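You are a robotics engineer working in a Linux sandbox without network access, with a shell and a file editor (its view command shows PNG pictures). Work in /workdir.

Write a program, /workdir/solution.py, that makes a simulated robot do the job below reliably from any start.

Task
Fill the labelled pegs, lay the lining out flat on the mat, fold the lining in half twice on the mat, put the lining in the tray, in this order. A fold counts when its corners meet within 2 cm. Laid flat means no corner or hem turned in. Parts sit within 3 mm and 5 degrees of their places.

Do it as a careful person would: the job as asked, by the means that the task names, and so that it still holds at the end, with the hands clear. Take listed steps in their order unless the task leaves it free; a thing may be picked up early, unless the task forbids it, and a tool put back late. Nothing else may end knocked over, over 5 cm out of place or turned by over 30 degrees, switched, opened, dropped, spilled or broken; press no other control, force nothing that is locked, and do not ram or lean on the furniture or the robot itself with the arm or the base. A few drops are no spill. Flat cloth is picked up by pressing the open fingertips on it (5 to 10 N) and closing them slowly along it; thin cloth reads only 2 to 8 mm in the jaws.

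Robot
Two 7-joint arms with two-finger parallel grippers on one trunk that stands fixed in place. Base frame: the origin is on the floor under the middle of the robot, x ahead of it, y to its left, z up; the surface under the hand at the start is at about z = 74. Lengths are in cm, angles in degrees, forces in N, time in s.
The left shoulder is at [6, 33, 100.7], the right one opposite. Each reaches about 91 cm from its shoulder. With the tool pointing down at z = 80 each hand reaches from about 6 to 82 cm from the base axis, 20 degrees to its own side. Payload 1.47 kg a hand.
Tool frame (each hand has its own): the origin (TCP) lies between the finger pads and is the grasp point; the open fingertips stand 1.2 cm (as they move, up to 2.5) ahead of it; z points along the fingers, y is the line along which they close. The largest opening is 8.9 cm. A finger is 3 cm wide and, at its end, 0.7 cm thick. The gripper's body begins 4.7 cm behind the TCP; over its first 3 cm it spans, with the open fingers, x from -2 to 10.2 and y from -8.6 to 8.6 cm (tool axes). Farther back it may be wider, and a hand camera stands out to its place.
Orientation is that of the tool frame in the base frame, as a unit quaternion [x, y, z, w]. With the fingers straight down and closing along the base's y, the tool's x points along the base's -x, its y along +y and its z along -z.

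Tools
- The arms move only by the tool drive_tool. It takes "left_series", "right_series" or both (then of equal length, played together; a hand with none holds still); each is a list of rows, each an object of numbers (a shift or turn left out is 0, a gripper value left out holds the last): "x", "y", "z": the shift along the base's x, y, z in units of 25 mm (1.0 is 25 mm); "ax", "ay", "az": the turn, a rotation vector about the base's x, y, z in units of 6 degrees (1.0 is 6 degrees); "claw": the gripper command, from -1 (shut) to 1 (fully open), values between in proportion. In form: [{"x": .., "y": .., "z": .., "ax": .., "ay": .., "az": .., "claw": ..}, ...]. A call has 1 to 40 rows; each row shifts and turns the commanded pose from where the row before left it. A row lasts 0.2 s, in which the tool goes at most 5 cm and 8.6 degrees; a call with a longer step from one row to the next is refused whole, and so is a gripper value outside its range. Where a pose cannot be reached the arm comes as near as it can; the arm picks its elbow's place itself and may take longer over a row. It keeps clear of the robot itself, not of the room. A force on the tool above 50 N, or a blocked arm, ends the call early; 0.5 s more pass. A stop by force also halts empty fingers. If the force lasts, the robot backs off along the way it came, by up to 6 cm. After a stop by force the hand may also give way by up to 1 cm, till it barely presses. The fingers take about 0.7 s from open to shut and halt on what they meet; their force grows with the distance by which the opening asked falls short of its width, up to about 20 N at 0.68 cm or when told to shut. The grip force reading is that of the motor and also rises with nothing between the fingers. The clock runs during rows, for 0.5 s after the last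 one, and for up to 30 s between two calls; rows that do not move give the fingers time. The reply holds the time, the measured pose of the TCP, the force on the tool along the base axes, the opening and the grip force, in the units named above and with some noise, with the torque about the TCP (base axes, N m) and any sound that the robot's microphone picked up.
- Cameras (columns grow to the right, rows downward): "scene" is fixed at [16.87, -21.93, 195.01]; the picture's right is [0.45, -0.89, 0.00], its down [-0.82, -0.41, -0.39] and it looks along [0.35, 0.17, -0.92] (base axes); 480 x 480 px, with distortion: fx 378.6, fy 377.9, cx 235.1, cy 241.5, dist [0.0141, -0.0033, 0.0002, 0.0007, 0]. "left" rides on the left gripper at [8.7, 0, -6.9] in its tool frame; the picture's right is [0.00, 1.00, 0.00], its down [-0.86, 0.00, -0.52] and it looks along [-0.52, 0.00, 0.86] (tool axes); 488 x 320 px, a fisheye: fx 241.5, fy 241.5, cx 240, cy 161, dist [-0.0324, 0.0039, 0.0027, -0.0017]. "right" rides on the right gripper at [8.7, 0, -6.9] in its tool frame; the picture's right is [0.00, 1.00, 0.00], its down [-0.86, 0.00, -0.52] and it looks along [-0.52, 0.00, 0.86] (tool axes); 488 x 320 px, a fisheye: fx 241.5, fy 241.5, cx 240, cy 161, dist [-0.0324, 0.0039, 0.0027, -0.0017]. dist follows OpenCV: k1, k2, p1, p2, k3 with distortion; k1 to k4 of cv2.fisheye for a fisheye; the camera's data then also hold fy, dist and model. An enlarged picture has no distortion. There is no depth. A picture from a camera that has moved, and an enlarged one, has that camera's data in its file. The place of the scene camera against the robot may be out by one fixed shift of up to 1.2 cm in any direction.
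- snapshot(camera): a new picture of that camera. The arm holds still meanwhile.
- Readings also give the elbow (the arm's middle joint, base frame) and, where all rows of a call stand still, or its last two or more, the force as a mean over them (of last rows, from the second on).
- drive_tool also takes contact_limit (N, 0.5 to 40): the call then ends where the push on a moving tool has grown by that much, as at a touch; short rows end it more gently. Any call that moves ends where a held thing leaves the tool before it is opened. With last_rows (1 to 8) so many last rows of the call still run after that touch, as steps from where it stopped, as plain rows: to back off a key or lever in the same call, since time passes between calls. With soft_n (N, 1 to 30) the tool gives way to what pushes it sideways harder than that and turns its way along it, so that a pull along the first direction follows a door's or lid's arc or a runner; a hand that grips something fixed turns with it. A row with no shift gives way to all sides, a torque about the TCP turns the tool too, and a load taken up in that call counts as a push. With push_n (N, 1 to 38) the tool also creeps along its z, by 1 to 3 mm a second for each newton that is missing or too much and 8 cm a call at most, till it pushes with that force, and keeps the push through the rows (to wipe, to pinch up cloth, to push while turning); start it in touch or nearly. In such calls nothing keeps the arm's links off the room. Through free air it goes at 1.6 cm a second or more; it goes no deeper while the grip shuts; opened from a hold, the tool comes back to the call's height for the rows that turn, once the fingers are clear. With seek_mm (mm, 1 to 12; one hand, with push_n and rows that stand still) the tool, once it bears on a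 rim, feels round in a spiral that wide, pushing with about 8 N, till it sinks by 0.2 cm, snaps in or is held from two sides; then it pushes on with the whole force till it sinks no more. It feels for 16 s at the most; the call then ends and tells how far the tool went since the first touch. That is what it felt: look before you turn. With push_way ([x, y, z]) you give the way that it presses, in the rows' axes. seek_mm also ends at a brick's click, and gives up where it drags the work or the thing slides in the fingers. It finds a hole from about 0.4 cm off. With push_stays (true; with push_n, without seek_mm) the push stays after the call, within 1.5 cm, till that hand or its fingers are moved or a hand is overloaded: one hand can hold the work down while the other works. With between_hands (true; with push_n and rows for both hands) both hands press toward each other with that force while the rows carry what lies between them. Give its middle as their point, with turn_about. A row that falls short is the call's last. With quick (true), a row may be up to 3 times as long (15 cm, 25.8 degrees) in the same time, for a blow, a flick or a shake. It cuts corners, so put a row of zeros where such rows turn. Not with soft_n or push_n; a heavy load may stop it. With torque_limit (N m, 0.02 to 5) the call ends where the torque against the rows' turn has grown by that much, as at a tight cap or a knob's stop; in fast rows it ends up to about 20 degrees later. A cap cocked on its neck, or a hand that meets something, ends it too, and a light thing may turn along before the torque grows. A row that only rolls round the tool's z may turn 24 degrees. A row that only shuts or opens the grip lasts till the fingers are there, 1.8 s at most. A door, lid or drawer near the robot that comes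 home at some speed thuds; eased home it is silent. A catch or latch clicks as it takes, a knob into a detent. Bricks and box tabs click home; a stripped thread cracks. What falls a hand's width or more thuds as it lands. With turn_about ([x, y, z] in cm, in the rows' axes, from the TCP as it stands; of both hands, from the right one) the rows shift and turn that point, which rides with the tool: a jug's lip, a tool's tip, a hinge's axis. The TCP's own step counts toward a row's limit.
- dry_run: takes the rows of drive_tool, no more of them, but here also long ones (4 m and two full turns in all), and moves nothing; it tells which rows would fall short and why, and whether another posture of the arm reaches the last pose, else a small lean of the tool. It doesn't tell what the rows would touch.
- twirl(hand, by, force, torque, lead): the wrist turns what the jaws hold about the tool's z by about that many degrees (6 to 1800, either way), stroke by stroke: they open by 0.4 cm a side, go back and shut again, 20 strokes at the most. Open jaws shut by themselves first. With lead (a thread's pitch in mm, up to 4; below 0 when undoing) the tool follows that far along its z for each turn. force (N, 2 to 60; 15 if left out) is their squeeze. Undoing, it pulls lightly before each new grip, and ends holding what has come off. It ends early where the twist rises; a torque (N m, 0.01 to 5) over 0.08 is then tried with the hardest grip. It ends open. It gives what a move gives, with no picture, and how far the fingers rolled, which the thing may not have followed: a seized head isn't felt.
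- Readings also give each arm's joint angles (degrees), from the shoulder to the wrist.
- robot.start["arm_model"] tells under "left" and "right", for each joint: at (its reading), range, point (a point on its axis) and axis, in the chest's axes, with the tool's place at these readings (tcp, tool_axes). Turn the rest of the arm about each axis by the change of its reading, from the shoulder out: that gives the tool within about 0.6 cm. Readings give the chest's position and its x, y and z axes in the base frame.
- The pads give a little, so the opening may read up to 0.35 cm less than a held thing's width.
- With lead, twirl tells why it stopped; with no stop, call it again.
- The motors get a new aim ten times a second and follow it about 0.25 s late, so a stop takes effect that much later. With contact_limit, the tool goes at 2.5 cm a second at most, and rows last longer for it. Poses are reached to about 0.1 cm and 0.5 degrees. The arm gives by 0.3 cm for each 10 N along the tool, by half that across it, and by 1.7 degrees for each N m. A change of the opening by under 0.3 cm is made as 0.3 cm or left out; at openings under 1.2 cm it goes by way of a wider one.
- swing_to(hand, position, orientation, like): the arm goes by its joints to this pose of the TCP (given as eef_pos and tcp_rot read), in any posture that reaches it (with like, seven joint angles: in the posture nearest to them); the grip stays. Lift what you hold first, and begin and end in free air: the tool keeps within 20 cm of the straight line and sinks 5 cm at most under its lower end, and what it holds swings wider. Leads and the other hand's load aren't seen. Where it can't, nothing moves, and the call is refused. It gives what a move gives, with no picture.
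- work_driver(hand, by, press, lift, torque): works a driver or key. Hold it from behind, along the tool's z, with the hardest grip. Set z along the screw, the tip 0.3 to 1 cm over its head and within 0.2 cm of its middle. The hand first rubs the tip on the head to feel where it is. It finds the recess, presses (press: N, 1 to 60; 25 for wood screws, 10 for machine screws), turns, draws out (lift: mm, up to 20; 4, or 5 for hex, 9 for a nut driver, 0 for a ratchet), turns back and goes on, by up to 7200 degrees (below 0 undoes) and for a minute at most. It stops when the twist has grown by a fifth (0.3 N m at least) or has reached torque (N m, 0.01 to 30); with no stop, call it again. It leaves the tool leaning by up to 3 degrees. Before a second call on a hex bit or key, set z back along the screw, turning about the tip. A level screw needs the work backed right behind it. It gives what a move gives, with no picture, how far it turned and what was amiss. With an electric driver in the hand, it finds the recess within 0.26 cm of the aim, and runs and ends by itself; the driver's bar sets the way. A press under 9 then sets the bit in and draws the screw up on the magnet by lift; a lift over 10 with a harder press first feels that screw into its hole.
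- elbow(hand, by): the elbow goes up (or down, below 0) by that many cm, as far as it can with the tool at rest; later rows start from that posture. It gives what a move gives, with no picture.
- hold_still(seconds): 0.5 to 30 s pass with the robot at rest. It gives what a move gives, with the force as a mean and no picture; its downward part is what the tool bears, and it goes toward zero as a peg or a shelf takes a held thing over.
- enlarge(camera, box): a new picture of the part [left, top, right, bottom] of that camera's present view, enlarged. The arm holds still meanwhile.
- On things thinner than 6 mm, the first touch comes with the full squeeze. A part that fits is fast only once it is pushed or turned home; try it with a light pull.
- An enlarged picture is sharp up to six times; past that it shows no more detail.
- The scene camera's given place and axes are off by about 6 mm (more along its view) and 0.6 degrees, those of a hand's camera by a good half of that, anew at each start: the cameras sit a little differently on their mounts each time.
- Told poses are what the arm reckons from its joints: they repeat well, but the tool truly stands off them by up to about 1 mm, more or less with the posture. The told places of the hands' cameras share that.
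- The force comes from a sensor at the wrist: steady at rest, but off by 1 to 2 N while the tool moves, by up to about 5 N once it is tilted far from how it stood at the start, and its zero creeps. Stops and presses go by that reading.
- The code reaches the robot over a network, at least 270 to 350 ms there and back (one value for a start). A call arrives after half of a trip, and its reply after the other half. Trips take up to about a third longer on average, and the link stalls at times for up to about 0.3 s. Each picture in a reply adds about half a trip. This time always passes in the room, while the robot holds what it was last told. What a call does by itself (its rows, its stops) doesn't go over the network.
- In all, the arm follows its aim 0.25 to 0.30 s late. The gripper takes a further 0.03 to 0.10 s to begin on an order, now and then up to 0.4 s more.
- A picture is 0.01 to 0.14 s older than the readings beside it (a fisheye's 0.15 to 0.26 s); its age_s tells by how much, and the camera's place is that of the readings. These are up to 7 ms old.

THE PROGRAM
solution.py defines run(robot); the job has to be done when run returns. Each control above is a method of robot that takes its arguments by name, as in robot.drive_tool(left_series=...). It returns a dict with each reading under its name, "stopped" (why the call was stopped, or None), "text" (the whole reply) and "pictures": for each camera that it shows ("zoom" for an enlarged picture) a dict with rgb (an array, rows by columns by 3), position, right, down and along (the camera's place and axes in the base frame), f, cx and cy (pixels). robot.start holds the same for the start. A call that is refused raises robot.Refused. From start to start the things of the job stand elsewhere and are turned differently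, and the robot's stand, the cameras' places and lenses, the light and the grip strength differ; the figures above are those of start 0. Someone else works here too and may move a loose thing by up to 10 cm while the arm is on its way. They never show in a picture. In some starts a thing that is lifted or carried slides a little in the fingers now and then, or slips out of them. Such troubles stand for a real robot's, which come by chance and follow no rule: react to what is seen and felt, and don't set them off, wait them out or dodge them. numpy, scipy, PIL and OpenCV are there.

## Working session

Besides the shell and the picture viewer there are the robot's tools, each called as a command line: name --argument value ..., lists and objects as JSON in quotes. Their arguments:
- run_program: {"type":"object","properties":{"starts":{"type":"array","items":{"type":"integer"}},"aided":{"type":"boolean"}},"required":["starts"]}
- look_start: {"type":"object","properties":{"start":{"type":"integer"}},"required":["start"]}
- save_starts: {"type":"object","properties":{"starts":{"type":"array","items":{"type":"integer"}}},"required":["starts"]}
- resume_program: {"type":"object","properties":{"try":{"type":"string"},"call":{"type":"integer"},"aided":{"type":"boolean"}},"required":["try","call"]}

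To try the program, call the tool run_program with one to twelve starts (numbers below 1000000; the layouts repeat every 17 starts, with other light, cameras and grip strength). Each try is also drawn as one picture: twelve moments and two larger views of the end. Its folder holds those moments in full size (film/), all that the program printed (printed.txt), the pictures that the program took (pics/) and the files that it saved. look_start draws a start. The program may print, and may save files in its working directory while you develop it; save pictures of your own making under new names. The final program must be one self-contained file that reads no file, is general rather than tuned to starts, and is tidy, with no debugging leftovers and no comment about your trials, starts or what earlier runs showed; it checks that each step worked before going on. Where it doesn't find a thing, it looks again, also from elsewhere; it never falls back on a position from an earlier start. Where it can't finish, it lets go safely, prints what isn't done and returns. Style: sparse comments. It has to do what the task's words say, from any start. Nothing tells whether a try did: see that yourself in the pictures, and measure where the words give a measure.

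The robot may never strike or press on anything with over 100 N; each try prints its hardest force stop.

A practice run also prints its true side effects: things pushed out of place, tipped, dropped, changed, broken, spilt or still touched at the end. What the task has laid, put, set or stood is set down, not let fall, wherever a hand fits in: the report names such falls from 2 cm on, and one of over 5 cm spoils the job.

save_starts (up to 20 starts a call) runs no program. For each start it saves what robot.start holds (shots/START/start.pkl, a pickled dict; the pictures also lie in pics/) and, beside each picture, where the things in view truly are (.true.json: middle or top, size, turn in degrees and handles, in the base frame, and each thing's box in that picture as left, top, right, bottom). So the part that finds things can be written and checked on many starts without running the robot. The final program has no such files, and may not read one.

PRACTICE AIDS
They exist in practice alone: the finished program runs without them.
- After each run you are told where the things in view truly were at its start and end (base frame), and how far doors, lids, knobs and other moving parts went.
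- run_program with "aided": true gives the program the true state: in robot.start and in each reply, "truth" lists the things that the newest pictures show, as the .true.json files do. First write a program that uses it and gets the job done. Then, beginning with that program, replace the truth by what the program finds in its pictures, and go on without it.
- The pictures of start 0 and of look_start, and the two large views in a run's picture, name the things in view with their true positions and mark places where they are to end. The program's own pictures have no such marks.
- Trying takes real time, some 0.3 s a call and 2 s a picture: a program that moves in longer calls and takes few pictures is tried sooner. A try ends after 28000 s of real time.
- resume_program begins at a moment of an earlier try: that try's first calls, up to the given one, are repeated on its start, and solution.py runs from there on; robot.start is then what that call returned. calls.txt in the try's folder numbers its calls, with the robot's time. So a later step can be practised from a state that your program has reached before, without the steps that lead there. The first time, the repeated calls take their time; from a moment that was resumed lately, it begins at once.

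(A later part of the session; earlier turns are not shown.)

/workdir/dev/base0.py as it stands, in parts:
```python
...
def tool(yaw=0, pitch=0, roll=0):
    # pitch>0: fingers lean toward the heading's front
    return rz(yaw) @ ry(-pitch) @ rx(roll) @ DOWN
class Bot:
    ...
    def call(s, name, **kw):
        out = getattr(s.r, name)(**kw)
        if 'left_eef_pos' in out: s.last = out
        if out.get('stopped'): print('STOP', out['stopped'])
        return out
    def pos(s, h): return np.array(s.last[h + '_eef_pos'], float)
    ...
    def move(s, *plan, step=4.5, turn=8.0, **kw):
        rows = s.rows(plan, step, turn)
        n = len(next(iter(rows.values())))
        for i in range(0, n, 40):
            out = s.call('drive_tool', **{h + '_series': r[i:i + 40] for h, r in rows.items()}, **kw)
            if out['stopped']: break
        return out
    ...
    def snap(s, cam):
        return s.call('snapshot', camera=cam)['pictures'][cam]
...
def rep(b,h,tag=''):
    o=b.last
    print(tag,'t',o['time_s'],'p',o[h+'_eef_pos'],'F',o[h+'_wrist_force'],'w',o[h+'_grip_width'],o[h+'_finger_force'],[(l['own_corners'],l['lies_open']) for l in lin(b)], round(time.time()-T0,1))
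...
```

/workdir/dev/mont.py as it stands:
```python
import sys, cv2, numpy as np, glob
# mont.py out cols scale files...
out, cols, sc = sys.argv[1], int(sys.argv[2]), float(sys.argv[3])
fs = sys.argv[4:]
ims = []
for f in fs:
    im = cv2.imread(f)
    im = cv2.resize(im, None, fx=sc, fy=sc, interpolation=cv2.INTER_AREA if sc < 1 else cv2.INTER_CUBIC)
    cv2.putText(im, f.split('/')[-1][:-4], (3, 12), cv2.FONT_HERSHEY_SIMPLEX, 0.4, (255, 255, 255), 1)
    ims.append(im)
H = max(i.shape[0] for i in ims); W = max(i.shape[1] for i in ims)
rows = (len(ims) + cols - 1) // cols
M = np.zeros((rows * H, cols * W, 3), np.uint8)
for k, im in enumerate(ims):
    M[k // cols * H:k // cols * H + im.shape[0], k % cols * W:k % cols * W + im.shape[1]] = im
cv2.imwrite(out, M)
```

View /workdir/tmp/a.png

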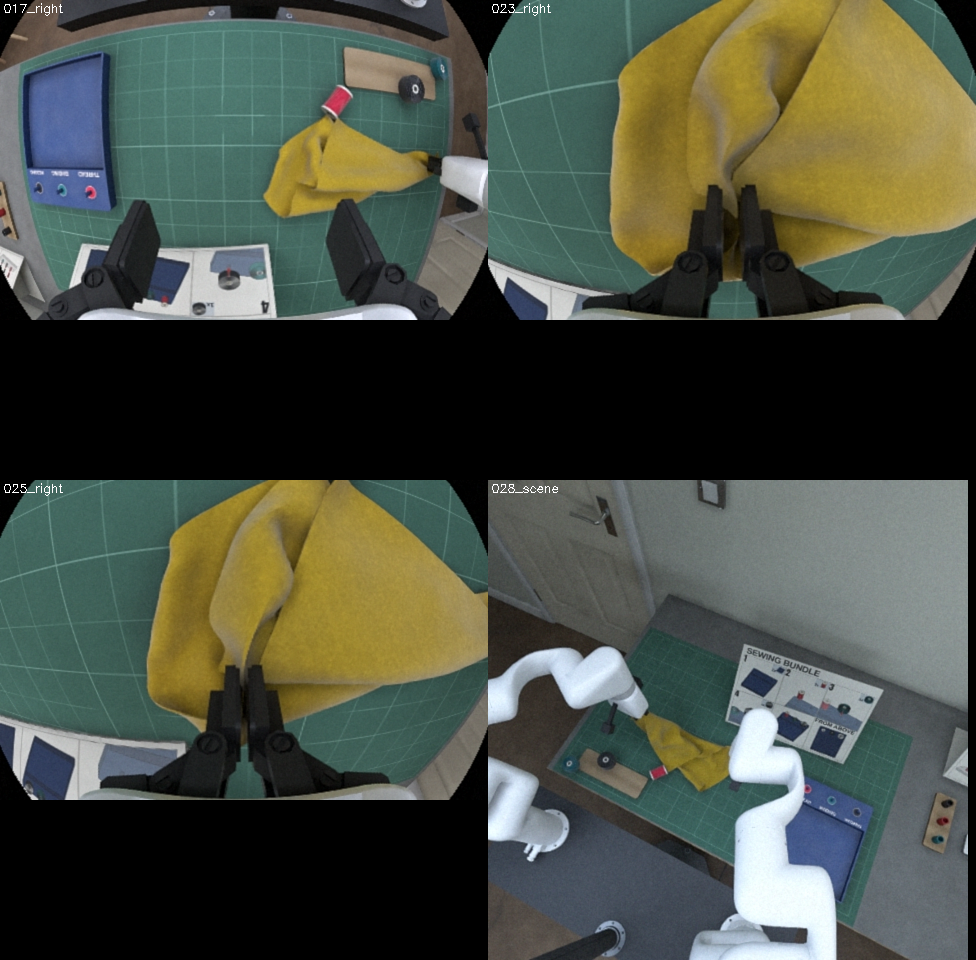

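```bash
cd /workdir/dev; cat ../runs/006_start0/calls.txt | tr '\n' ';'; cat > e2.py <<'EOF'
def run(robot):
    b = Bot(robot)
    b.move({'right': ([45,-18,110], None),'left':([45,10,110],None)},step=3)
    rep(b,'right');rep(b,'left')
    b.move({'right': ([45,-25,110], None),'left':([45,17,110],None)},step=0.5,contact_limit=3)
    rep(b,'right');rep(b,'left')
    b.snap('scene')
    w=np.linalg.norm(b.pos('left')-b.pos('right'))-0.5
    yc=-8
    def both(x,z): return {'right':([x,yc-w/2,z],None),'left':([x,yc+w/2,z],None)}
    b.move(both(60,108),step=3)
    b.call('hold_still',seconds=1)
    rep(b,'right')
    b.move(both(58,104),both(48,96),both(36,84),both(28,77.3),step=2)
    rep(b,'right');rep(b,'left')
    b.snap('scene');b.snap('left');b.snap('right')
    b.move({'right':(None,None,-0.3),'left':(None,None,-0.3)})
    b.move(both(28,85),step=2)
    rep(b,'right')
    b.move({'left':([35,30,100],None),'right':([45,-8,108],tool(0,-25),1)})
    b.snap('right')
    rep(b,'right')
EOF
cat base0.py e2.py > ../solution.py
```

```text
1 2.3 s drive_tool;2 4.1 s drive_tool;3 6.0 s drive_tool;4 10.1 s drive_tool;5 10.4 s snapshot;6 12.5 s drive_tool;7 12.8 s snapshot;8 16.3 s drive_tool;9 17.8 s drive_tool;10 23.8 s drive_tool;11 25.9 s drive_tool;12 26.2 s snapshot;13 28.9 s drive_tool;14 30.6 s drive_tool;15 34.5 s drive_tool;16 34.9 s snapshot;17 36.5 s drive_tool;18 36.8 s snapshot;19 40.3 s drive_tool;20 40.7 s snapshot;
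```

resume_program --try "006_start0" --call 18 --aided true

```text
start 0: the program ran to its end; ended at 62 s after 13 calls; force stops 0; side effects: none; picture: runs/007_start0/film.png
truly, at the start (base frame, cm): spool of red thread middle [36.8, 11.4, 75.6], turned 52.0 degrees; roll of teal binding middle [26.4, 38.6, 75.5], turned -125.0 degrees; roll of black webbing middle [32.6, 28.5, 76.0], turned 158.0 degrees; lining middle [57.3, 28.3, 76.0], its own corners [[54.2, 32.3, 74.1], [47.8, 23.9, 75.5], [66.3, 27.6, 74.1], [61.6, 40.4, 74.1]], 24% lying open; mat top [54.5, -8.0, 74.0], turned -90.0 degrees; tray top [37.7, -42.0, 74.5], turned -90.0 degrees; trimmings board middle [30.0, 25.5, 74.4], turned -90.0 degrees; leaflet middle [74.5, -19.9, 87.3], turned -85.0 degrees; tray middle [41.5, -42.0, 76.5], turned -90.0 degrees
truly, at the end (base frame, cm): spool of red thread middle [36.8, 11.4, 75.6], turned 52.0 degrees; roll of teal binding middle [26.4, 38.6, 75.5], turned -125.0 degrees; roll of black webbing middle [32.6, 28.5, 76.0], turned 158.0 degrees; lining middle [31.8, -12.4, 75.0], its own corners [[27.0, -23.9, 75.8], [25.9, 10.8, 75.1], [35.9, -12.9, 74.1], [43.1, -24.3, 75.0]], 34% lying open; mat top [54.5, -8.0, 74.0], turned -90.0 degrees; tray top [37.7, -42.0, 74.5], turned -90.0 degrees; trimmings board middle [30.0, 25.5, 74.4], turned -90.0 degrees; leaflet middle [74.5, -19.9, 87.3], turned -85.0 degrees
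 t 40.9 p [45.03, -17.94, 109.95] F [0.2, 0.5, -0.5] w 0.3 19.0 [([[44.6, -19.3, 106.7], [42.2, 9.8, 109.7], [40.2, -12.2, 97.4], [51.5, -21.5, 99.1]], 0.22)] 116.9
 t 40.9 p [45.0, 10.03, 110.04] F [-0.1, 0.2, -0.2] w 0.3 2.8 [([[44.6, -19.3, 106.7], [42.2, 9.8, 109.7], [40.2, -12.2, 97.4], [51.5, -21.5, 99.1]], 0.22)] 116.9
STOP stopped in row 5 (right hand): the force on the tool changed by as much as was asked; the commanded pose now lies on the row's line, as far along as the tool got
 t 42.8 p [45.02, -19.3, 109.95] F [0.5, 3.0, -0.2] w 0.3 19.6 [([[44.6, -20.6, 106.7], [42.2, 11.0, 109.5], [40.9, -9.2, 97.1], [51.6, -21.7, 98.9]], 0.24)] 126.5
 t 42.8 p [44.94, 11.32, 110.08] F [-0.1, -2.8, -0.4] w 0.22 19.9 [([[44.6, -20.6, 106.7], [42.2, 11.0, 109.5], [40.9, -9.2, 97.1], [51.6, -21.7, 98.9]], 0.24)] 126.5
 t 47.4 p [59.98, -23.13, 107.94] F [0.4, 1.2, -0.1] w 0.3 20.1 [([[59.6, -24.5, 104.8], [57.3, 6.9, 107.4], [56.4, -13.4, 94.8], [66.4, -25.7, 97.0]], 0.23)] 139.1
 t 53.2 p [28.05, -23.07, 77.42] F [0.9, 0.7, 1.8] w 0.3 20.0 [([[27.8, -24.7, 74.5], [25.4, 6.6, 77.3], [36.0, -13.3, 74.1], [43.2, -24.4, 75.1]], 0.32)] 157.3
 t 53.2 p [28.14, 6.98, 77.5] F [0.8, 0.0, 4.2] w 0.22 19.9 [([[27.8, -24.7, 74.5], [25.4, 6.6, 77.3], [36.0, -13.3, 74.1], [43.2, -24.4, 75.1]], 0.32)] 157.3
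 t 58.9 p [27.97, -23.03, 84.91] F [-0.1, -0.1, 0.0] w 3.07 0.0 [([[27.0, -23.9, 75.8], [25.9, 10.8, 75.1], [35.9, -12.9, 74.1], [43.1, -24.3, 75.0]], 0.34)] 181.4
 t 61.4 p [45.03, -7.99, 108.09] F [0.9, -0.3, 0.9] w 8.88 0.1 [([[27.0, -23.9, 75.8], [25.9, 10.8, 75.1], [35.9, -12.9, 74.1], [43.1, -24.3, 75.0]], 0.34)] 186.6
```

```bash
cd /workdir
python3 - <<'EOF'
import cv2,numpy as np
ims=[]
for i in range(17):
    a=cv2.imread(f'shots/{i}/pics/000_left.png'); b=cv2.imread(f'shots/{i}/pics/000_right.png')
    ims.append(cv2.resize(np.hstack([a,b]),None,fx=0.5,fy=0.5,interpolation=cv2.INTER_AREA))
ims.append(np.zeros_like(ims[0]))
cv2.imwrite('tmp/a.png',np.vstack([np.hstack(ims[i*3:i*3+3]) for i in range(6)]))
EOF
```

```text
(no output)
```

View /workdir/tmp/a.png

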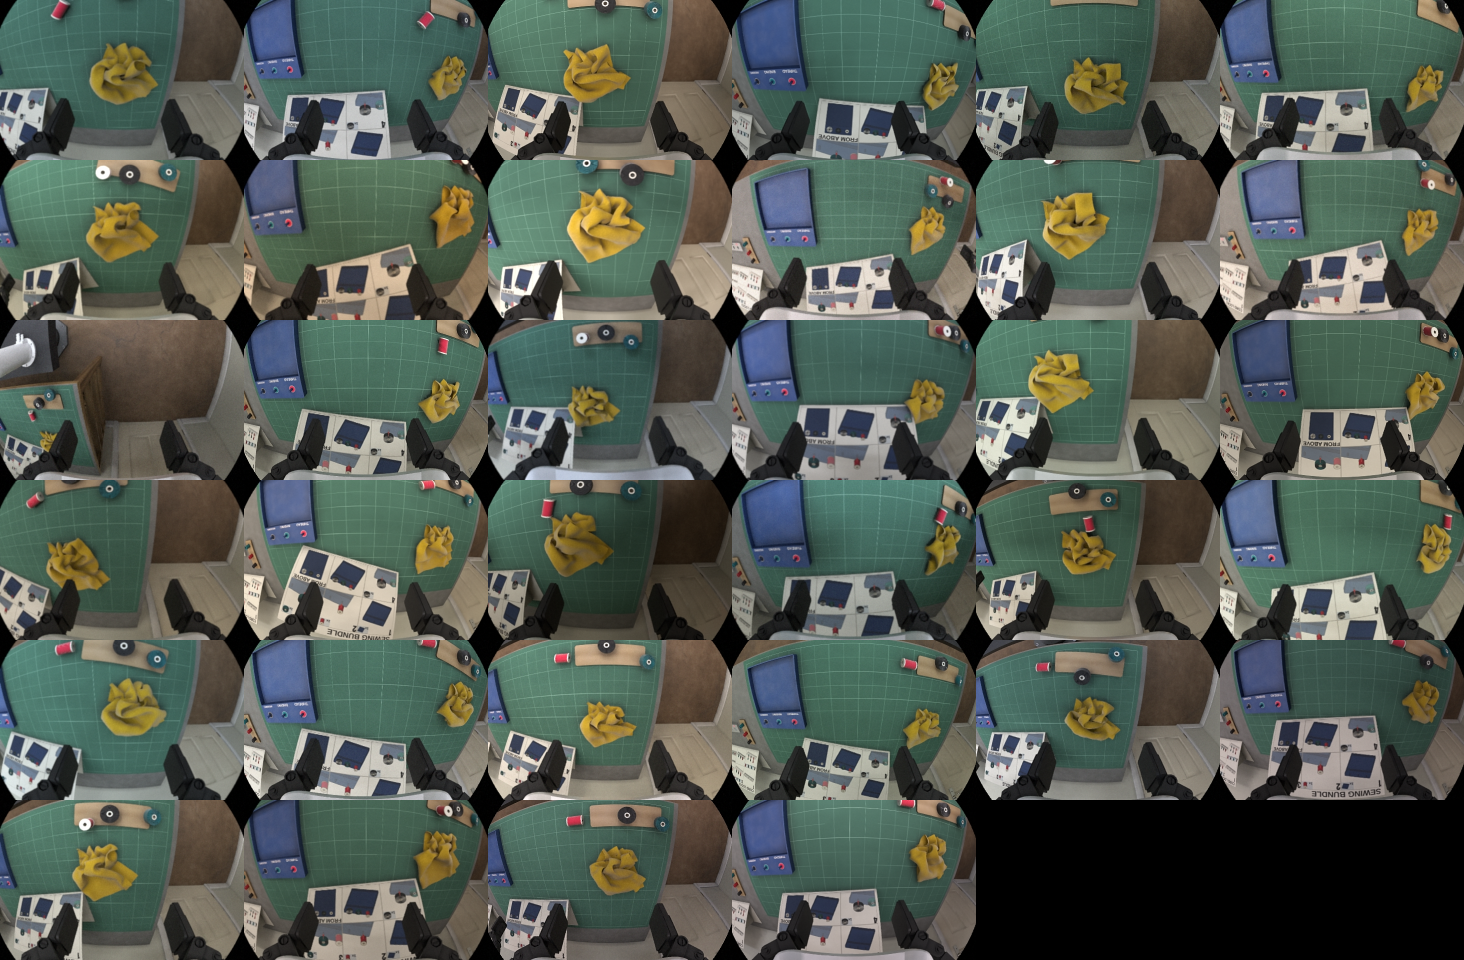

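```bash
cd /workdir/dev; cat > p1_core.py <<'EOF'
"""Fill the tray's pegs, lay the lining flat, fold it twice and put it in the tray.

Lengths are in cm and angles in degrees, in the base frame. A hand's pose is
[x, y, z, yaw, lean x, lean y]: the lean is the way in which the fingers tilt from straight down.
"""
import cv2
import numpy as np
from scipy import ndimage, optimize
from scipy.spatial.transform import Rotation

HANDS = ("left", "right")
OTHER = {"left": "right", "right": "left"}
SIDE = {"left": 1.0, "right": -1.0}
SHOULDER = {"left": np.array([6.0, 33.0, 100.7]), "right": np.array([6.0, -33.0, 100.7])}
DOWN = np.diag([-1.0, 1.0, -1.0])
FULL_OPEN = 8.9
TABLE = 74.0


class Failed(Exception):
    """A step that could not be done."""


def heading(angle):
    return np.array([np.cos(np.radians(angle)), np.sin(np.radians(angle))])


def bearing(v):
    return float(np.degrees(np.arctan2(v[1], v[0])))


def wrap(angle, period=360.0):
    return (angle + period / 2) % period - period / 2


def length(v):
    return float(np.linalg.norm(v))


def unit(v):
    return np.asarray(v, float) / max(length(v), 1e-9)


def left_of(v):
    return np.array([-v[1], v[0]])


def pose(xy, z, yaw=0.0, lean=(0.0, 0.0)):
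    return np.array([xy[0], xy[1], z, yaw, lean[0], lean[1]], float)


def raised(p, dz):
    return p + [0, 0, dz, 0, 0, 0]


def axes_of(p):
    tilt = Rotation.from_rotvec([p[5], -p[4], 0.0], degrees=True)
    return (tilt * Rotation.from_euler("z", p[3], degrees=True)).as_matrix() @ DOWN


def middle_yaw(hand, xy):
    """The yaw at which the wrist's last joint is in the middle of its range."""
    return bearing(np.asarray(xy)[:2] - SHOULDER[hand][:2]) + 180.0 * SIDE[hand]


def yaw_choices(hand, xy, yaw, period=180.0, span=170.0):
    mid = middle_yaw(hand, xy)
    base = mid + wrap(yaw - mid, period)
    return [base + k * period for k in range(-4, 5) if abs(base + k * period - mid) <= span]


def spare_reach(hand, p):
    """By how much the arm could stretch farther at this pose."""
    along = axes_of(p)[:, 2]
    v = p[:3] - 24.7 * along - SHOULDER[hand]
    axial = float(v @ along)
    return 64.6 - float(np.hypot(axial, length(v - axial * along) - 7.6))


def claw_of(width):
    return float(np.clip(2 * width / FULL_OPEN - 1, -1, 1))


class Arms:
    """The robot's two arms, moved by poses."""

    def __init__(self, robot):
        self.robot = robot
        self.reading = robot.start

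    def call(self, name, **args):
        reply = getattr(self.robot, name)(**args)
        if "left_eef_pos" in reply:
            self.reading = reply
        return reply

    def at(self, hand):
        place = np.array(self.reading[hand + "_eef_pos"], float)
        axes = Rotation.from_quat(self.reading[hand + "_tcp_rot"]).as_matrix()
        along = axes[:, 2]
        lean = unit(along[:2]) * np.degrees(np.arctan2(length(along[:2]), -along[2]))
        level = Rotation.from_rotvec([-lean[1], lean[0], 0.0], degrees=True).as_matrix() @ axes @ DOWN
        guess = middle_yaw(hand, place) + SIDE[hand] * self.reading[hand + "_joint angles"][6]
        return pose(place, place[2], guess + wrap(bearing(level[:, 0]) - guess), lean)

    def width(self, hand):
        return float(self.reading[hand + "_grip_width"])

    def force(self, hand):
        return np.array(self.reading.get(hand + "_mean force", self.reading[hand + "_wrist_force"]), float)

    def rows(self, stops, step=4.5, turn=8.0, widths=None):
        """Rows that take the hands through these stops, each a dict of hand and pose."""
        now = {hand: self.at(hand) for stop in stops for hand in stop}
        series = {hand: [] for hand in now}
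        for stop in stops:
            spans = {hand: stop.get(hand, now[hand]) - now[hand] for hand in now}
            count = max(max(length(d[:3]) / step, length(d[3:]) / turn) for d in spans.values())
            count = max(1, int(np.ceil(count)))
            for hand, span in spans.items():
                for _ in range(count):
                    after = now[hand] + span / count
                    spin = Rotation.from_matrix(axes_of(after) @ axes_of(now[hand]).T).as_rotvec(degrees=True)
                    values = np.r_[span[:3] / count / 2.5, spin / 6.0]
                    series[hand].append(dict(zip(("x", "y", "z", "ax", "ay", "az"), map(float, values))))
                    now[hand] = after
        for hand, width in (widths or {}).items():
            series[hand][0]["claw"] = claw_of(width)
        return series

    def play(self, series, **options):
        count = len(next(iter(series.values())))
        for first in range(0, count, 40):
            part = {hand + "_series": rows[first:first + 40] for hand, rows in series.items()}
            reply = self.call("drive_tool", **part, **options)
            if reply["stopped"]:
                break
        return reply

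    def go(self, *stops, step=4.5, turn=8.0, widths=None, **options):
        return self.play(self.rows(stops, step, turn, widths), **options)

    def move(self, hand, *poses, width=None, **options):
        return self.go(*({hand: p} for p in poses), widths=None if width is None else {hand: width}, **options)

    def grip(self, widths, count=1, **options):
        """Take the jaws to these widths, evenly over so many rows."""
        series = {hand: [{"claw": claw_of(w)} for w in np.linspace(self.width(hand), width, count + 1)[1:]] + [{}]
                  for hand, width in widths.items()}
        return self.play(series, **options)

    def snap(self, camera):
        return self.call("snapshot", camera=camera)["pictures"][camera]


# ---------------------------------------------------------------- pictures

def frame_of(picture):
    return np.array([picture["right"], picture["down"], picture["along"]], float)


def project(picture, points):
    """Pixels of points in the base frame."""
    local = (np.asarray(points, float) - picture["position"]) @ frame_of(picture).T
    radius = np.maximum(np.hypot(local[..., 0], local[..., 1]), 1e-9)
    if picture.get("model") == "fisheye":
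        angle = np.minimum(np.arctan2(radius, local[..., 2]), 1.5)
        scale = angle * np.polyval(np.r_[picture["dist"][::-1], 1.0], angle ** 2) / radius
    else:
        scale = 1.0 / np.maximum(local[..., 2], 1e-3)
    return local[..., :2] * scale[..., None] * [picture["f"], picture.get("fy", picture["f"])] + [
        picture["cx"], picture["cy"]]


def rays(picture, pixels):
    """Unit directions in the base frame through these pixels."""
    flat = (np.asarray(pixels, float) - [picture["cx"], picture["cy"]]) / [
        picture["f"], picture.get("fy", picture["f"])]
    radius = np.maximum(np.linalg.norm(flat, axis=-1, keepdims=True), 1e-9)
    angle = np.arctan(radius)
    if picture.get("model") == "fisheye":
        angle = radius
        for _ in range(8):
            angle = radius / np.polyval(np.r_[picture["dist"][::-1], 1.0], angle ** 2)
    return np.concatenate([flat / radius * np.sin(angle), np.cos(angle)], -1) @ frame_of(picture)


def on_level(picture, pixels, z):
    way = rays(picture, pixels)
    return picture["position"] + way * (z - picture["position"][2]) / np.minimum(way[..., 2:], -1e-3)


MAT_COLOUR = np.array([68.0, 115.0, 96.0])


def balanced(rgb, gain=None):
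    """The picture with each channel scaled so that the green mat has its usual colour, and that scale."""
    image = rgb.astype(np.float32)
    if gain is None:
        hsv = cv2.cvtColor(image / 255, cv2.COLOR_RGB2HSV)
        mat = (hsv[..., 0] > 85) & (hsv[..., 0] < 200) & (hsv[..., 1] > 0.15) & (hsv[..., 2] > 0.15)
        gain = MAT_COLOUR / np.median(image[mat], axis=0) if mat.mean() > 0.02 else np.ones(3)
    return image * np.asarray(gain, np.float32), gain


def hsv_of(image):
    return cv2.cvtColor(np.maximum(image, 0).astype(np.float32) / 255, cv2.COLOR_RGB2HSV).transpose(2, 0, 1)
EOF
cat > t1.py <<'EOF'
exec(open('/workdir/dev/p1_core.py').read())
import pickle,json
for i in range(17):
    s=pickle.load(open(f'/workdir/shots/{i}/start.pkl','rb'))
    class R: start=s
    a=Arms(R)
    T={t['name']:t for t in json.load(open(f'/workdir/shots/{i}/pics/000_left.true.json'))['things']}
    out=[]
    for c in HANDS:
        p=s['pictures'][c]
        im,g=balanced(p['rgb'])
        h,sa,v=hsv_of(im)
        m=(h>35)&(h<70)&(sa>0.55)&(v>0.2)
        m2=ndimage.binary_erosion(ndimage.binary_fill_holes(ndimage.binary_closing(m,iterations=3)),iterations=2)
        o=f"{np.round(g,2)} h{np.percentile(h[m2],[2,50,98]).round()} s{np.percentile(sa[m2],[1,10,50]).round(2)}"
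        if 'trimmings board' in T and c=='left':
            b=T['trimmings board']; pts=np.array(b['centre'])+[0,0,.4]+np.outer(np.linspace(-10,10,40),[*heading(b['yaw']),0])
            uv=project(p,pts).round().astype(int); ok=(uv[:,1]>=0)&(uv[:,0]<488)
            if ok.sum()>10: o+=f" board h{np.median(h[uv[ok,1],uv[ok,0]]):.0f} s{np.median(sa[uv[ok,1],uv[ok,0]]):.2f}"
        out.append(o)
    print(i,a.at('left')[3:].round(),a.at('right')[3:].round(),*out)
    if i==6: print(s['left_joint angles'],s['right_joint angles'])
EOF
python3 t1.py
```

```text
0 [-0.  0.  0.] [0. 0. 0.] [1.06 1.16 1.07] h[51. 54. 59.] s[0.34 0.51 0.68] [1.03 1.14 1.03] h[50. 54. 58.] s[0.4  0.51 0.66]
1 [ 0.  0. -0.] [0. 0. 0.] [0.87 1.05 1.03] h[52. 55. 58.] s[0.45 0.54 0.69] [1.01 1.11 1.04] h[49. 54. 58.] s[0.31 0.45 0.65]
2 [0. 0. 0.] [0. 0. 0.] [1.1  1.21 1.19] h[49. 54. 59.] s[0.39 0.52 0.67] [0.96 1.11 1.1 ] h[51. 56. 59.] s[0.4  0.51 0.68]
3 [ 0.  0. -0.] [0. 0. 0.] [0.91 1.08 1.09] h[54. 56. 61.] s[0.41 0.51 0.66] board h75 s0.19 [0.89 1.16 1.26] h[51. 56. 62.] s[0.38 0.53 0.67]
4 [ 0. -0.  0.] [ 0. -0. -0.] [0.75 0.92 0.9 ] h[53. 58. 63.] s[0.36 0.52 0.66] board h60 s0.24 [0.85 1.01 0.98] h[51. 55. 60.] s[0.37 0.53 0.68]
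5 [0. 0. 0.] [0. 0. 0.] [0.92 1.06 1.02] h[50. 56. 59.] s[0.42 0.54 0.7 ] [0.88 1.07 1.08] h[50. 56. 62.] s[0.33 0.49 0.66]
6 [360.   0.   0.] [ 0. -0.  0.] [0.97 1.11 1.04] h[52. 56. 60.] s[0.39 0.51 0.64] [0.92 1.06 1.03] h[49. 56. 61.] s[0.34 0.49 0.67]
[-85.5, -15.3, 5.8, 114.5, 1.5, 80.7, 99.8] [30.3, 9.6, 10.9, 96.4, -1.9, 74.0, -138.5]
7 [0. 0. 0.] [0. 0. 0.] [1.15 1.26 1.13] h[51. 54. 59.] s[0.38 0.51 0.66] board h63 s0.19 [1.06 1.19 1.1 ] h[50. 53. 57.] s[0.35 0.51 0.67]
8 [0. 0. 0.] [0. 0. 0.] [0.91 1.02 1.  ] h[52. 56. 59.] s[0.41 0.51 0.66] [1.05 1.24 1.26] h[48. 55. 58.] s[0.41 0.57 0.71]
9 [360.   0.   0.] [0. 0. 0.] [1.1  1.28 1.26] h[50. 54. 57.] s[0.41 0.54 0.69] board h59 s0.22 [0.85 1.02 1.03] h[52. 55. 61.] s[0.35 0.47 0.64]
10 [0. 0. 0.] [0. 0. 0.] [1.51 1.77 1.75] h[51. 54. 57.] s[0.47 0.58 0.7 ] [1.03 1.13 1.04] h[50. 54. 58.] s[0.4  0.57 0.72]
11 [0. 0. 0.] [0. 0. 0.] [1.13 1.34 1.35] h[50. 55. 58.] s[0.43 0.54 0.7 ] board h54 s0.26 [0.97 1.1  1.12] h[50. 54. 58.] s[0.35 0.46 0.64]
12 [0. 0. 0.] [0. 0. 0.] [0.96 1.04 0.95] h[52. 55. 58.] s[0.39 0.52 0.67] board h61 s0.22 [0.94 1.06 1.03] h[49. 54. 58.] s[0.35 0.51 0.68]
13 [0. 0. 0.] [ 0. -0. -0.] [0.81 0.97 0.95] h[52. 56. 61.] s[0.37 0.52 0.65] board h61 s0.22 [1.01 1.13 1.12] h[50. 55. 58.] s[0.38 0.54 0.69]
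14 [360.   0.  -0.] [0. 0. 0.] [1.08 1.21 1.1 ] h[51. 54. 57.] s[0.4  0.53 0.68] board h53 s0.26 [1.26 1.49 1.39] h[50. 53. 57.] s[0.37 0.52 0.71]
15 [ 0. -0.  0.] [0. 0. 0.] [0.97 1.12 1.08] h[52. 55. 58.] s[0.44 0.53 0.69] board h60 s0.22 [1.08 1.31 1.3 ] h[51. 55. 64.] s[0.3  0.47 0.66]
16 [0. 0. 0.] [0. 0. 0.] [1.03 1.24 1.17] h[51. 55. 59.] s[0.37 0.48 0.66] board h58 s0.22 [0.97 1.17 1.1 ] h[51. 56. 61.] s[0.38 0.54 0.68]
```

```bash
cd /workdir/dev; sed -i 's/MAT_COLOUR = np.array(\[68.0, 115.0, 96.0\])/MAT_COLOUR = np.array([72.0, 105.0, 91.0])/' p1_core.py
cat > p2_clothsee.py <<'EOF'


# ---------------------------------------------------------------- seeing the lining

SPACING = 0.2


def clear_of_gripper(shape):
    """The part of a hand camera's picture that the open gripper and the lens's rim leave free."""
    rows, cols = np.mgrid[:shape[0], :shape[1]]
    inside = (np.hypot(cols - 243.5, rows - 160) < 236) & (rows > 0)
    return inside & ((rows < 192) | ((abs(cols - 243.5) < 72) & (rows < 290)))


def lining_mask(image):
    hue, sat, val = hsv_of(cv2.GaussianBlur(image, (0, 0), 0.7))
    yellow = (hue > 36) & (hue < 75) & (val > 0.05)
    sure = cv2.morphologyEx((yellow & (sat > 0.56) & (val > 0.16)).astype(np.uint8), cv2.MORPH_OPEN, np.ones((3, 3)))
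    likely = yellow & (sat > 0.30) & ((hue > 41) | (sat > 0.5))
    labels, _ = ndimage.label(likely)
    counts = np.bincount(labels[sure > 0], minlength=2)
    counts[0] = 0
    if counts.max() < 40:
        return np.zeros(image.shape[:2], bool)
    mask = cv2.morphologyEx((labels == counts.argmax()).astype(np.uint8), cv2.MORPH_CLOSE, np.ones((3, 3)))
    return ndimage.binary_fill_holes(mask)


def resampled(ring):
    ring = np.vstack([ring, ring[:1]])
    run = np.r_[0, np.cumsum(np.linalg.norm(np.diff(ring, axis=0), axis=1))]
    marks = np.arange(0, run[-1], SPACING)
    return np.stack([np.interp(marks, run, ring[:, k]) for k in (0, 1)], 1)


class Outline:
    """The lining's outline in one picture, on the level of the table, counter-clockwise."""

    def __init__(self, picture):
        self.picture = picture
        self.mask = lining_mask(balanced(picture["rgb"])[0])
        if not self.mask.any():
            raise Failed("the lining is not in view")
        fine = cv2.resize(cv2.GaussianBlur(self.mask.astype(np.float32), (0, 0), 0.6), None, fx=3, fy=3) > 0.5
        ring = max(cv2.findContours(fine.astype(np.uint8), cv2.RETR_EXTERNAL, cv2.CHAIN_APPROX_NONE)[0], key=len)
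        self.pixels = ndimage.gaussian_filter1d((ring[:, 0] - 1) / 3.0, 1.5, axis=0, mode="wrap")
        points = np.clip(on_level(picture, self.pixels, TABLE + 0.2)[:, :2], -150, 200)
        if cv2.contourArea(points.astype(np.float32), oriented=True) < 0:
            points = points[::-1]
        self.points = resampled(points)
        free = ndimage.binary_erosion(clear_of_gripper(self.mask.shape), iterations=2)
        spots = self.pixel_of(self.points)
        self.seen = free[spots[:, 1], spots[:, 0]]
        moments = cv2.moments(self.points.astype(np.float32))
        self.area = moments["m00"]
        self.middle = np.array([moments["m10"], moments["m01"]]) / max(self.area, 1e-6)

    def pixel_of(self, points):
        spots = project(self.picture, np.c_[points, np.full(len(points), TABLE + 0.2)])
        return np.clip(np.round(spots), 0, np.array(self.mask.shape[::-1]) - 1).astype(int)

    def stretch(self, index, start, end):
        """The outline's points from so many cm after this point to so many."""
        steps = np.arange(round(start / SPACING), round(end / SPACING) + 1)
        return self.points[(index + steps) % len(self.points)]

    def corners(self, side=3.5):
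        """Pointed places: dicts of tip, inward direction, opening angle and how crooked their sides are."""
        shift = round(2.0 / SPACING)
        ahead = np.roll(self.points, -shift, 0) - self.points
        behind = self.points - np.roll(self.points, shift, 0)
        turn = np.degrees(np.arctan2(behind[:, 0] * ahead[:, 1] - behind[:, 1] * ahead[:, 0], (ahead * behind).sum(1)))
        peaks = (turn == ndimage.maximum_filter1d(turn, 2 * shift + 1, mode="wrap")) & (turn > 28) & self.seen
        found = []
        for index in np.flatnonzero(peaks):
            tip, lines, crooked = self.points[index], [], 0.0
            for part in (self.stretch(index, 0.8, side), self.stretch(index, -side, -0.8)):
                mean = part.mean(0)
                way = np.linalg.svd(part - mean, full_matrices=False)[2][0]
                lines.append((mean, way if way @ (mean - tip) > 0 else -way))
                crooked = max(crooked, float(np.std((part - mean) @ left_of(way))))
            (a, u), (b, v) = lines
            meet = a + u * np.linalg.lstsq(np.c_[u, -v], b - a, rcond=None)[0][0]
            found.append(dict(tip=meet if length(meet - tip) < 0.6 else tip, inward=unit(u + v), sides=(u, v),
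                              angle=float(np.degrees(np.arccos(np.clip(u @ v, -1, 1)))), crooked=crooked,
                              blunt=length(meet - tip), index=index))
        return found
EOF
cat > dbg.py <<'EOF'


import time as _t, pickle as _pk
np.set_printoptions(precision=1, suppress=True, linewidth=170)
_T0 = _t.time()
def lin(a):
    return [t for t in a.reading.get('truth', []) if t['name'] == 'lining']
def rep(a, tag='', hands=HANDS):
    o = a.reading
    s = ' '.join(f"{h[0]}{a.at(h)[:4]} F{a.force(h)} w{a.width(h)}/{o[h+'_finger_force']}" for h in hands)
    l = lin(a)
    print(f"[{tag}] t{o['time_s']} r{_t.time()-_T0:.0f} {s}", *( [str(l[0]['own_corners']).replace(' ',''), l[0]['lies_open']] if l else []))
EOF
cat > e3.py <<'EOF'

def pinch(a, hand, xy, yaw, width=4.0, push=7.0, count=8):
    top = pose(xy, max(84, min(a.at(hand)[2], 88)), yaw)
    a.move(hand, top, pose(xy, 78.0, yaw), width=width)
    a.move(hand, pose(xy, 75.0, yaw), step=0.5, contact_limit=3)
    a.play({hand: [{}] + [{"claw": claw_of(w)} for w in np.linspace(width, 0, count + 1)[1:]] + [{}]}, push_n=push)
    rep(a, 'pinched', [hand])

def view(a, hand, xy, z=108):
    yaw = middle_yaw(hand, xy) - SIDE[hand] * 165
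    yaw = max(yaw, 0) if hand == 'left' else min(yaw, 0)
    a.move(hand, pose(xy, z, yaw, -16 * heading(yaw)), width=FULL_OPEN)
    return Outline(a.snap(hand))

def best_yaw(hand, xy, closing):
    return min(yaw_choices(hand, xy, closing + 90), key=lambda y: abs(y - SIDE[hand] * 40))

def hang_trail(a, hand):
    s = SIDE[hand]; o = OTHER[hand]
    p = a.at(hand)
    yaw = p[3]
    a.go({hand: raised(p, 20), o: pose([30, -s * 40], 100, -s * 20, [0, s * 35])},
         {hand: pose([44, -s * 8], 124, yaw, [15, -s * 20])}, widths={o: FULL_OPEN}, step=4)
    print(a.reading['text'].split('elbow')[-1][20:-100])
    rep(a, 'hang')
    pic = a.snap(o)
    m = lining_mask(balanced(pic['rgb'])[0])
    v, u = np.nonzero(m)
    d = rays(pic, np.c_[u, v]); top = a.at(hand)[:3]
    n = unit((top - pic['position'])[:2])
    t = ((top - pic['position'])[:2] @ n) / (d[:, :2] @ n)
    low = np.percentile(pic['position'][2] + t * d[:, 2], 0.1)
    L = top[2] - 2.3 - low
    print('length', L)
    z0 = min(124, TABLE + L + 2.3 + 3)
    drop = min(28, z0 - 82)
    a.go({hand: pose([44, -s * 8], z0, yaw, [15, -s * 20])},
         {hand: pose([44, s * (-8 + drop / 0.65)], z0 - drop, yaw)}, step=3)
    rep(a, 'trailed')
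    return L

def run(robot):
    a = Arms(robot)
    a.go({'left': pose([46, 28], 105, 10, [-16, 0]), 'right': pose([35, -35], 102, -10)})
    o = Outline(a.snap('left'))
    cs = [c for c in o.corners() if spare_reach('left', pose(c['tip'], 77)) > 3 and c['tip'][0] < 64]
    c = min(cs, key=lambda c: c['angle'] + 200 * c['crooked'])
    print(c)
    xy = c['tip'] + 2.5 * c['inward']
    pinch(a, 'left', xy, best_yaw('left', xy, bearing(c['inward'])), 4.5)
    hand = 'left'
    for k in range(4):
        L = hang_trail(a, hand)
        free = OTHER[hand]
        o = view(a, free, [42, -SIDE[hand] * 12], 100)
        h = a.at(hand)[:2]
        c = max(o.corners(), key=lambda c: (h - c['tip'])[1] * SIDE[hand])
        print({k: np.round(v, 2) for k, v in c.items()})
        xy = c['tip'] + 2.3 * c['inward']
        pinch(a, free, xy, best_yaw(free, xy, bearing(c['inward'])), 3.0)
        a.move(free, raised(a.at(free), 6), step=2)
        a.snap(free)
        rep(a, 'lifted')
        if L > 43 or k >= 1:
            break
        a.grip({hand: 5})
        hand = free
EOF
cat p1_core.py p2_clothsee.py dbg.py e3.py > ../solution.py
```

```text
(no output)
```

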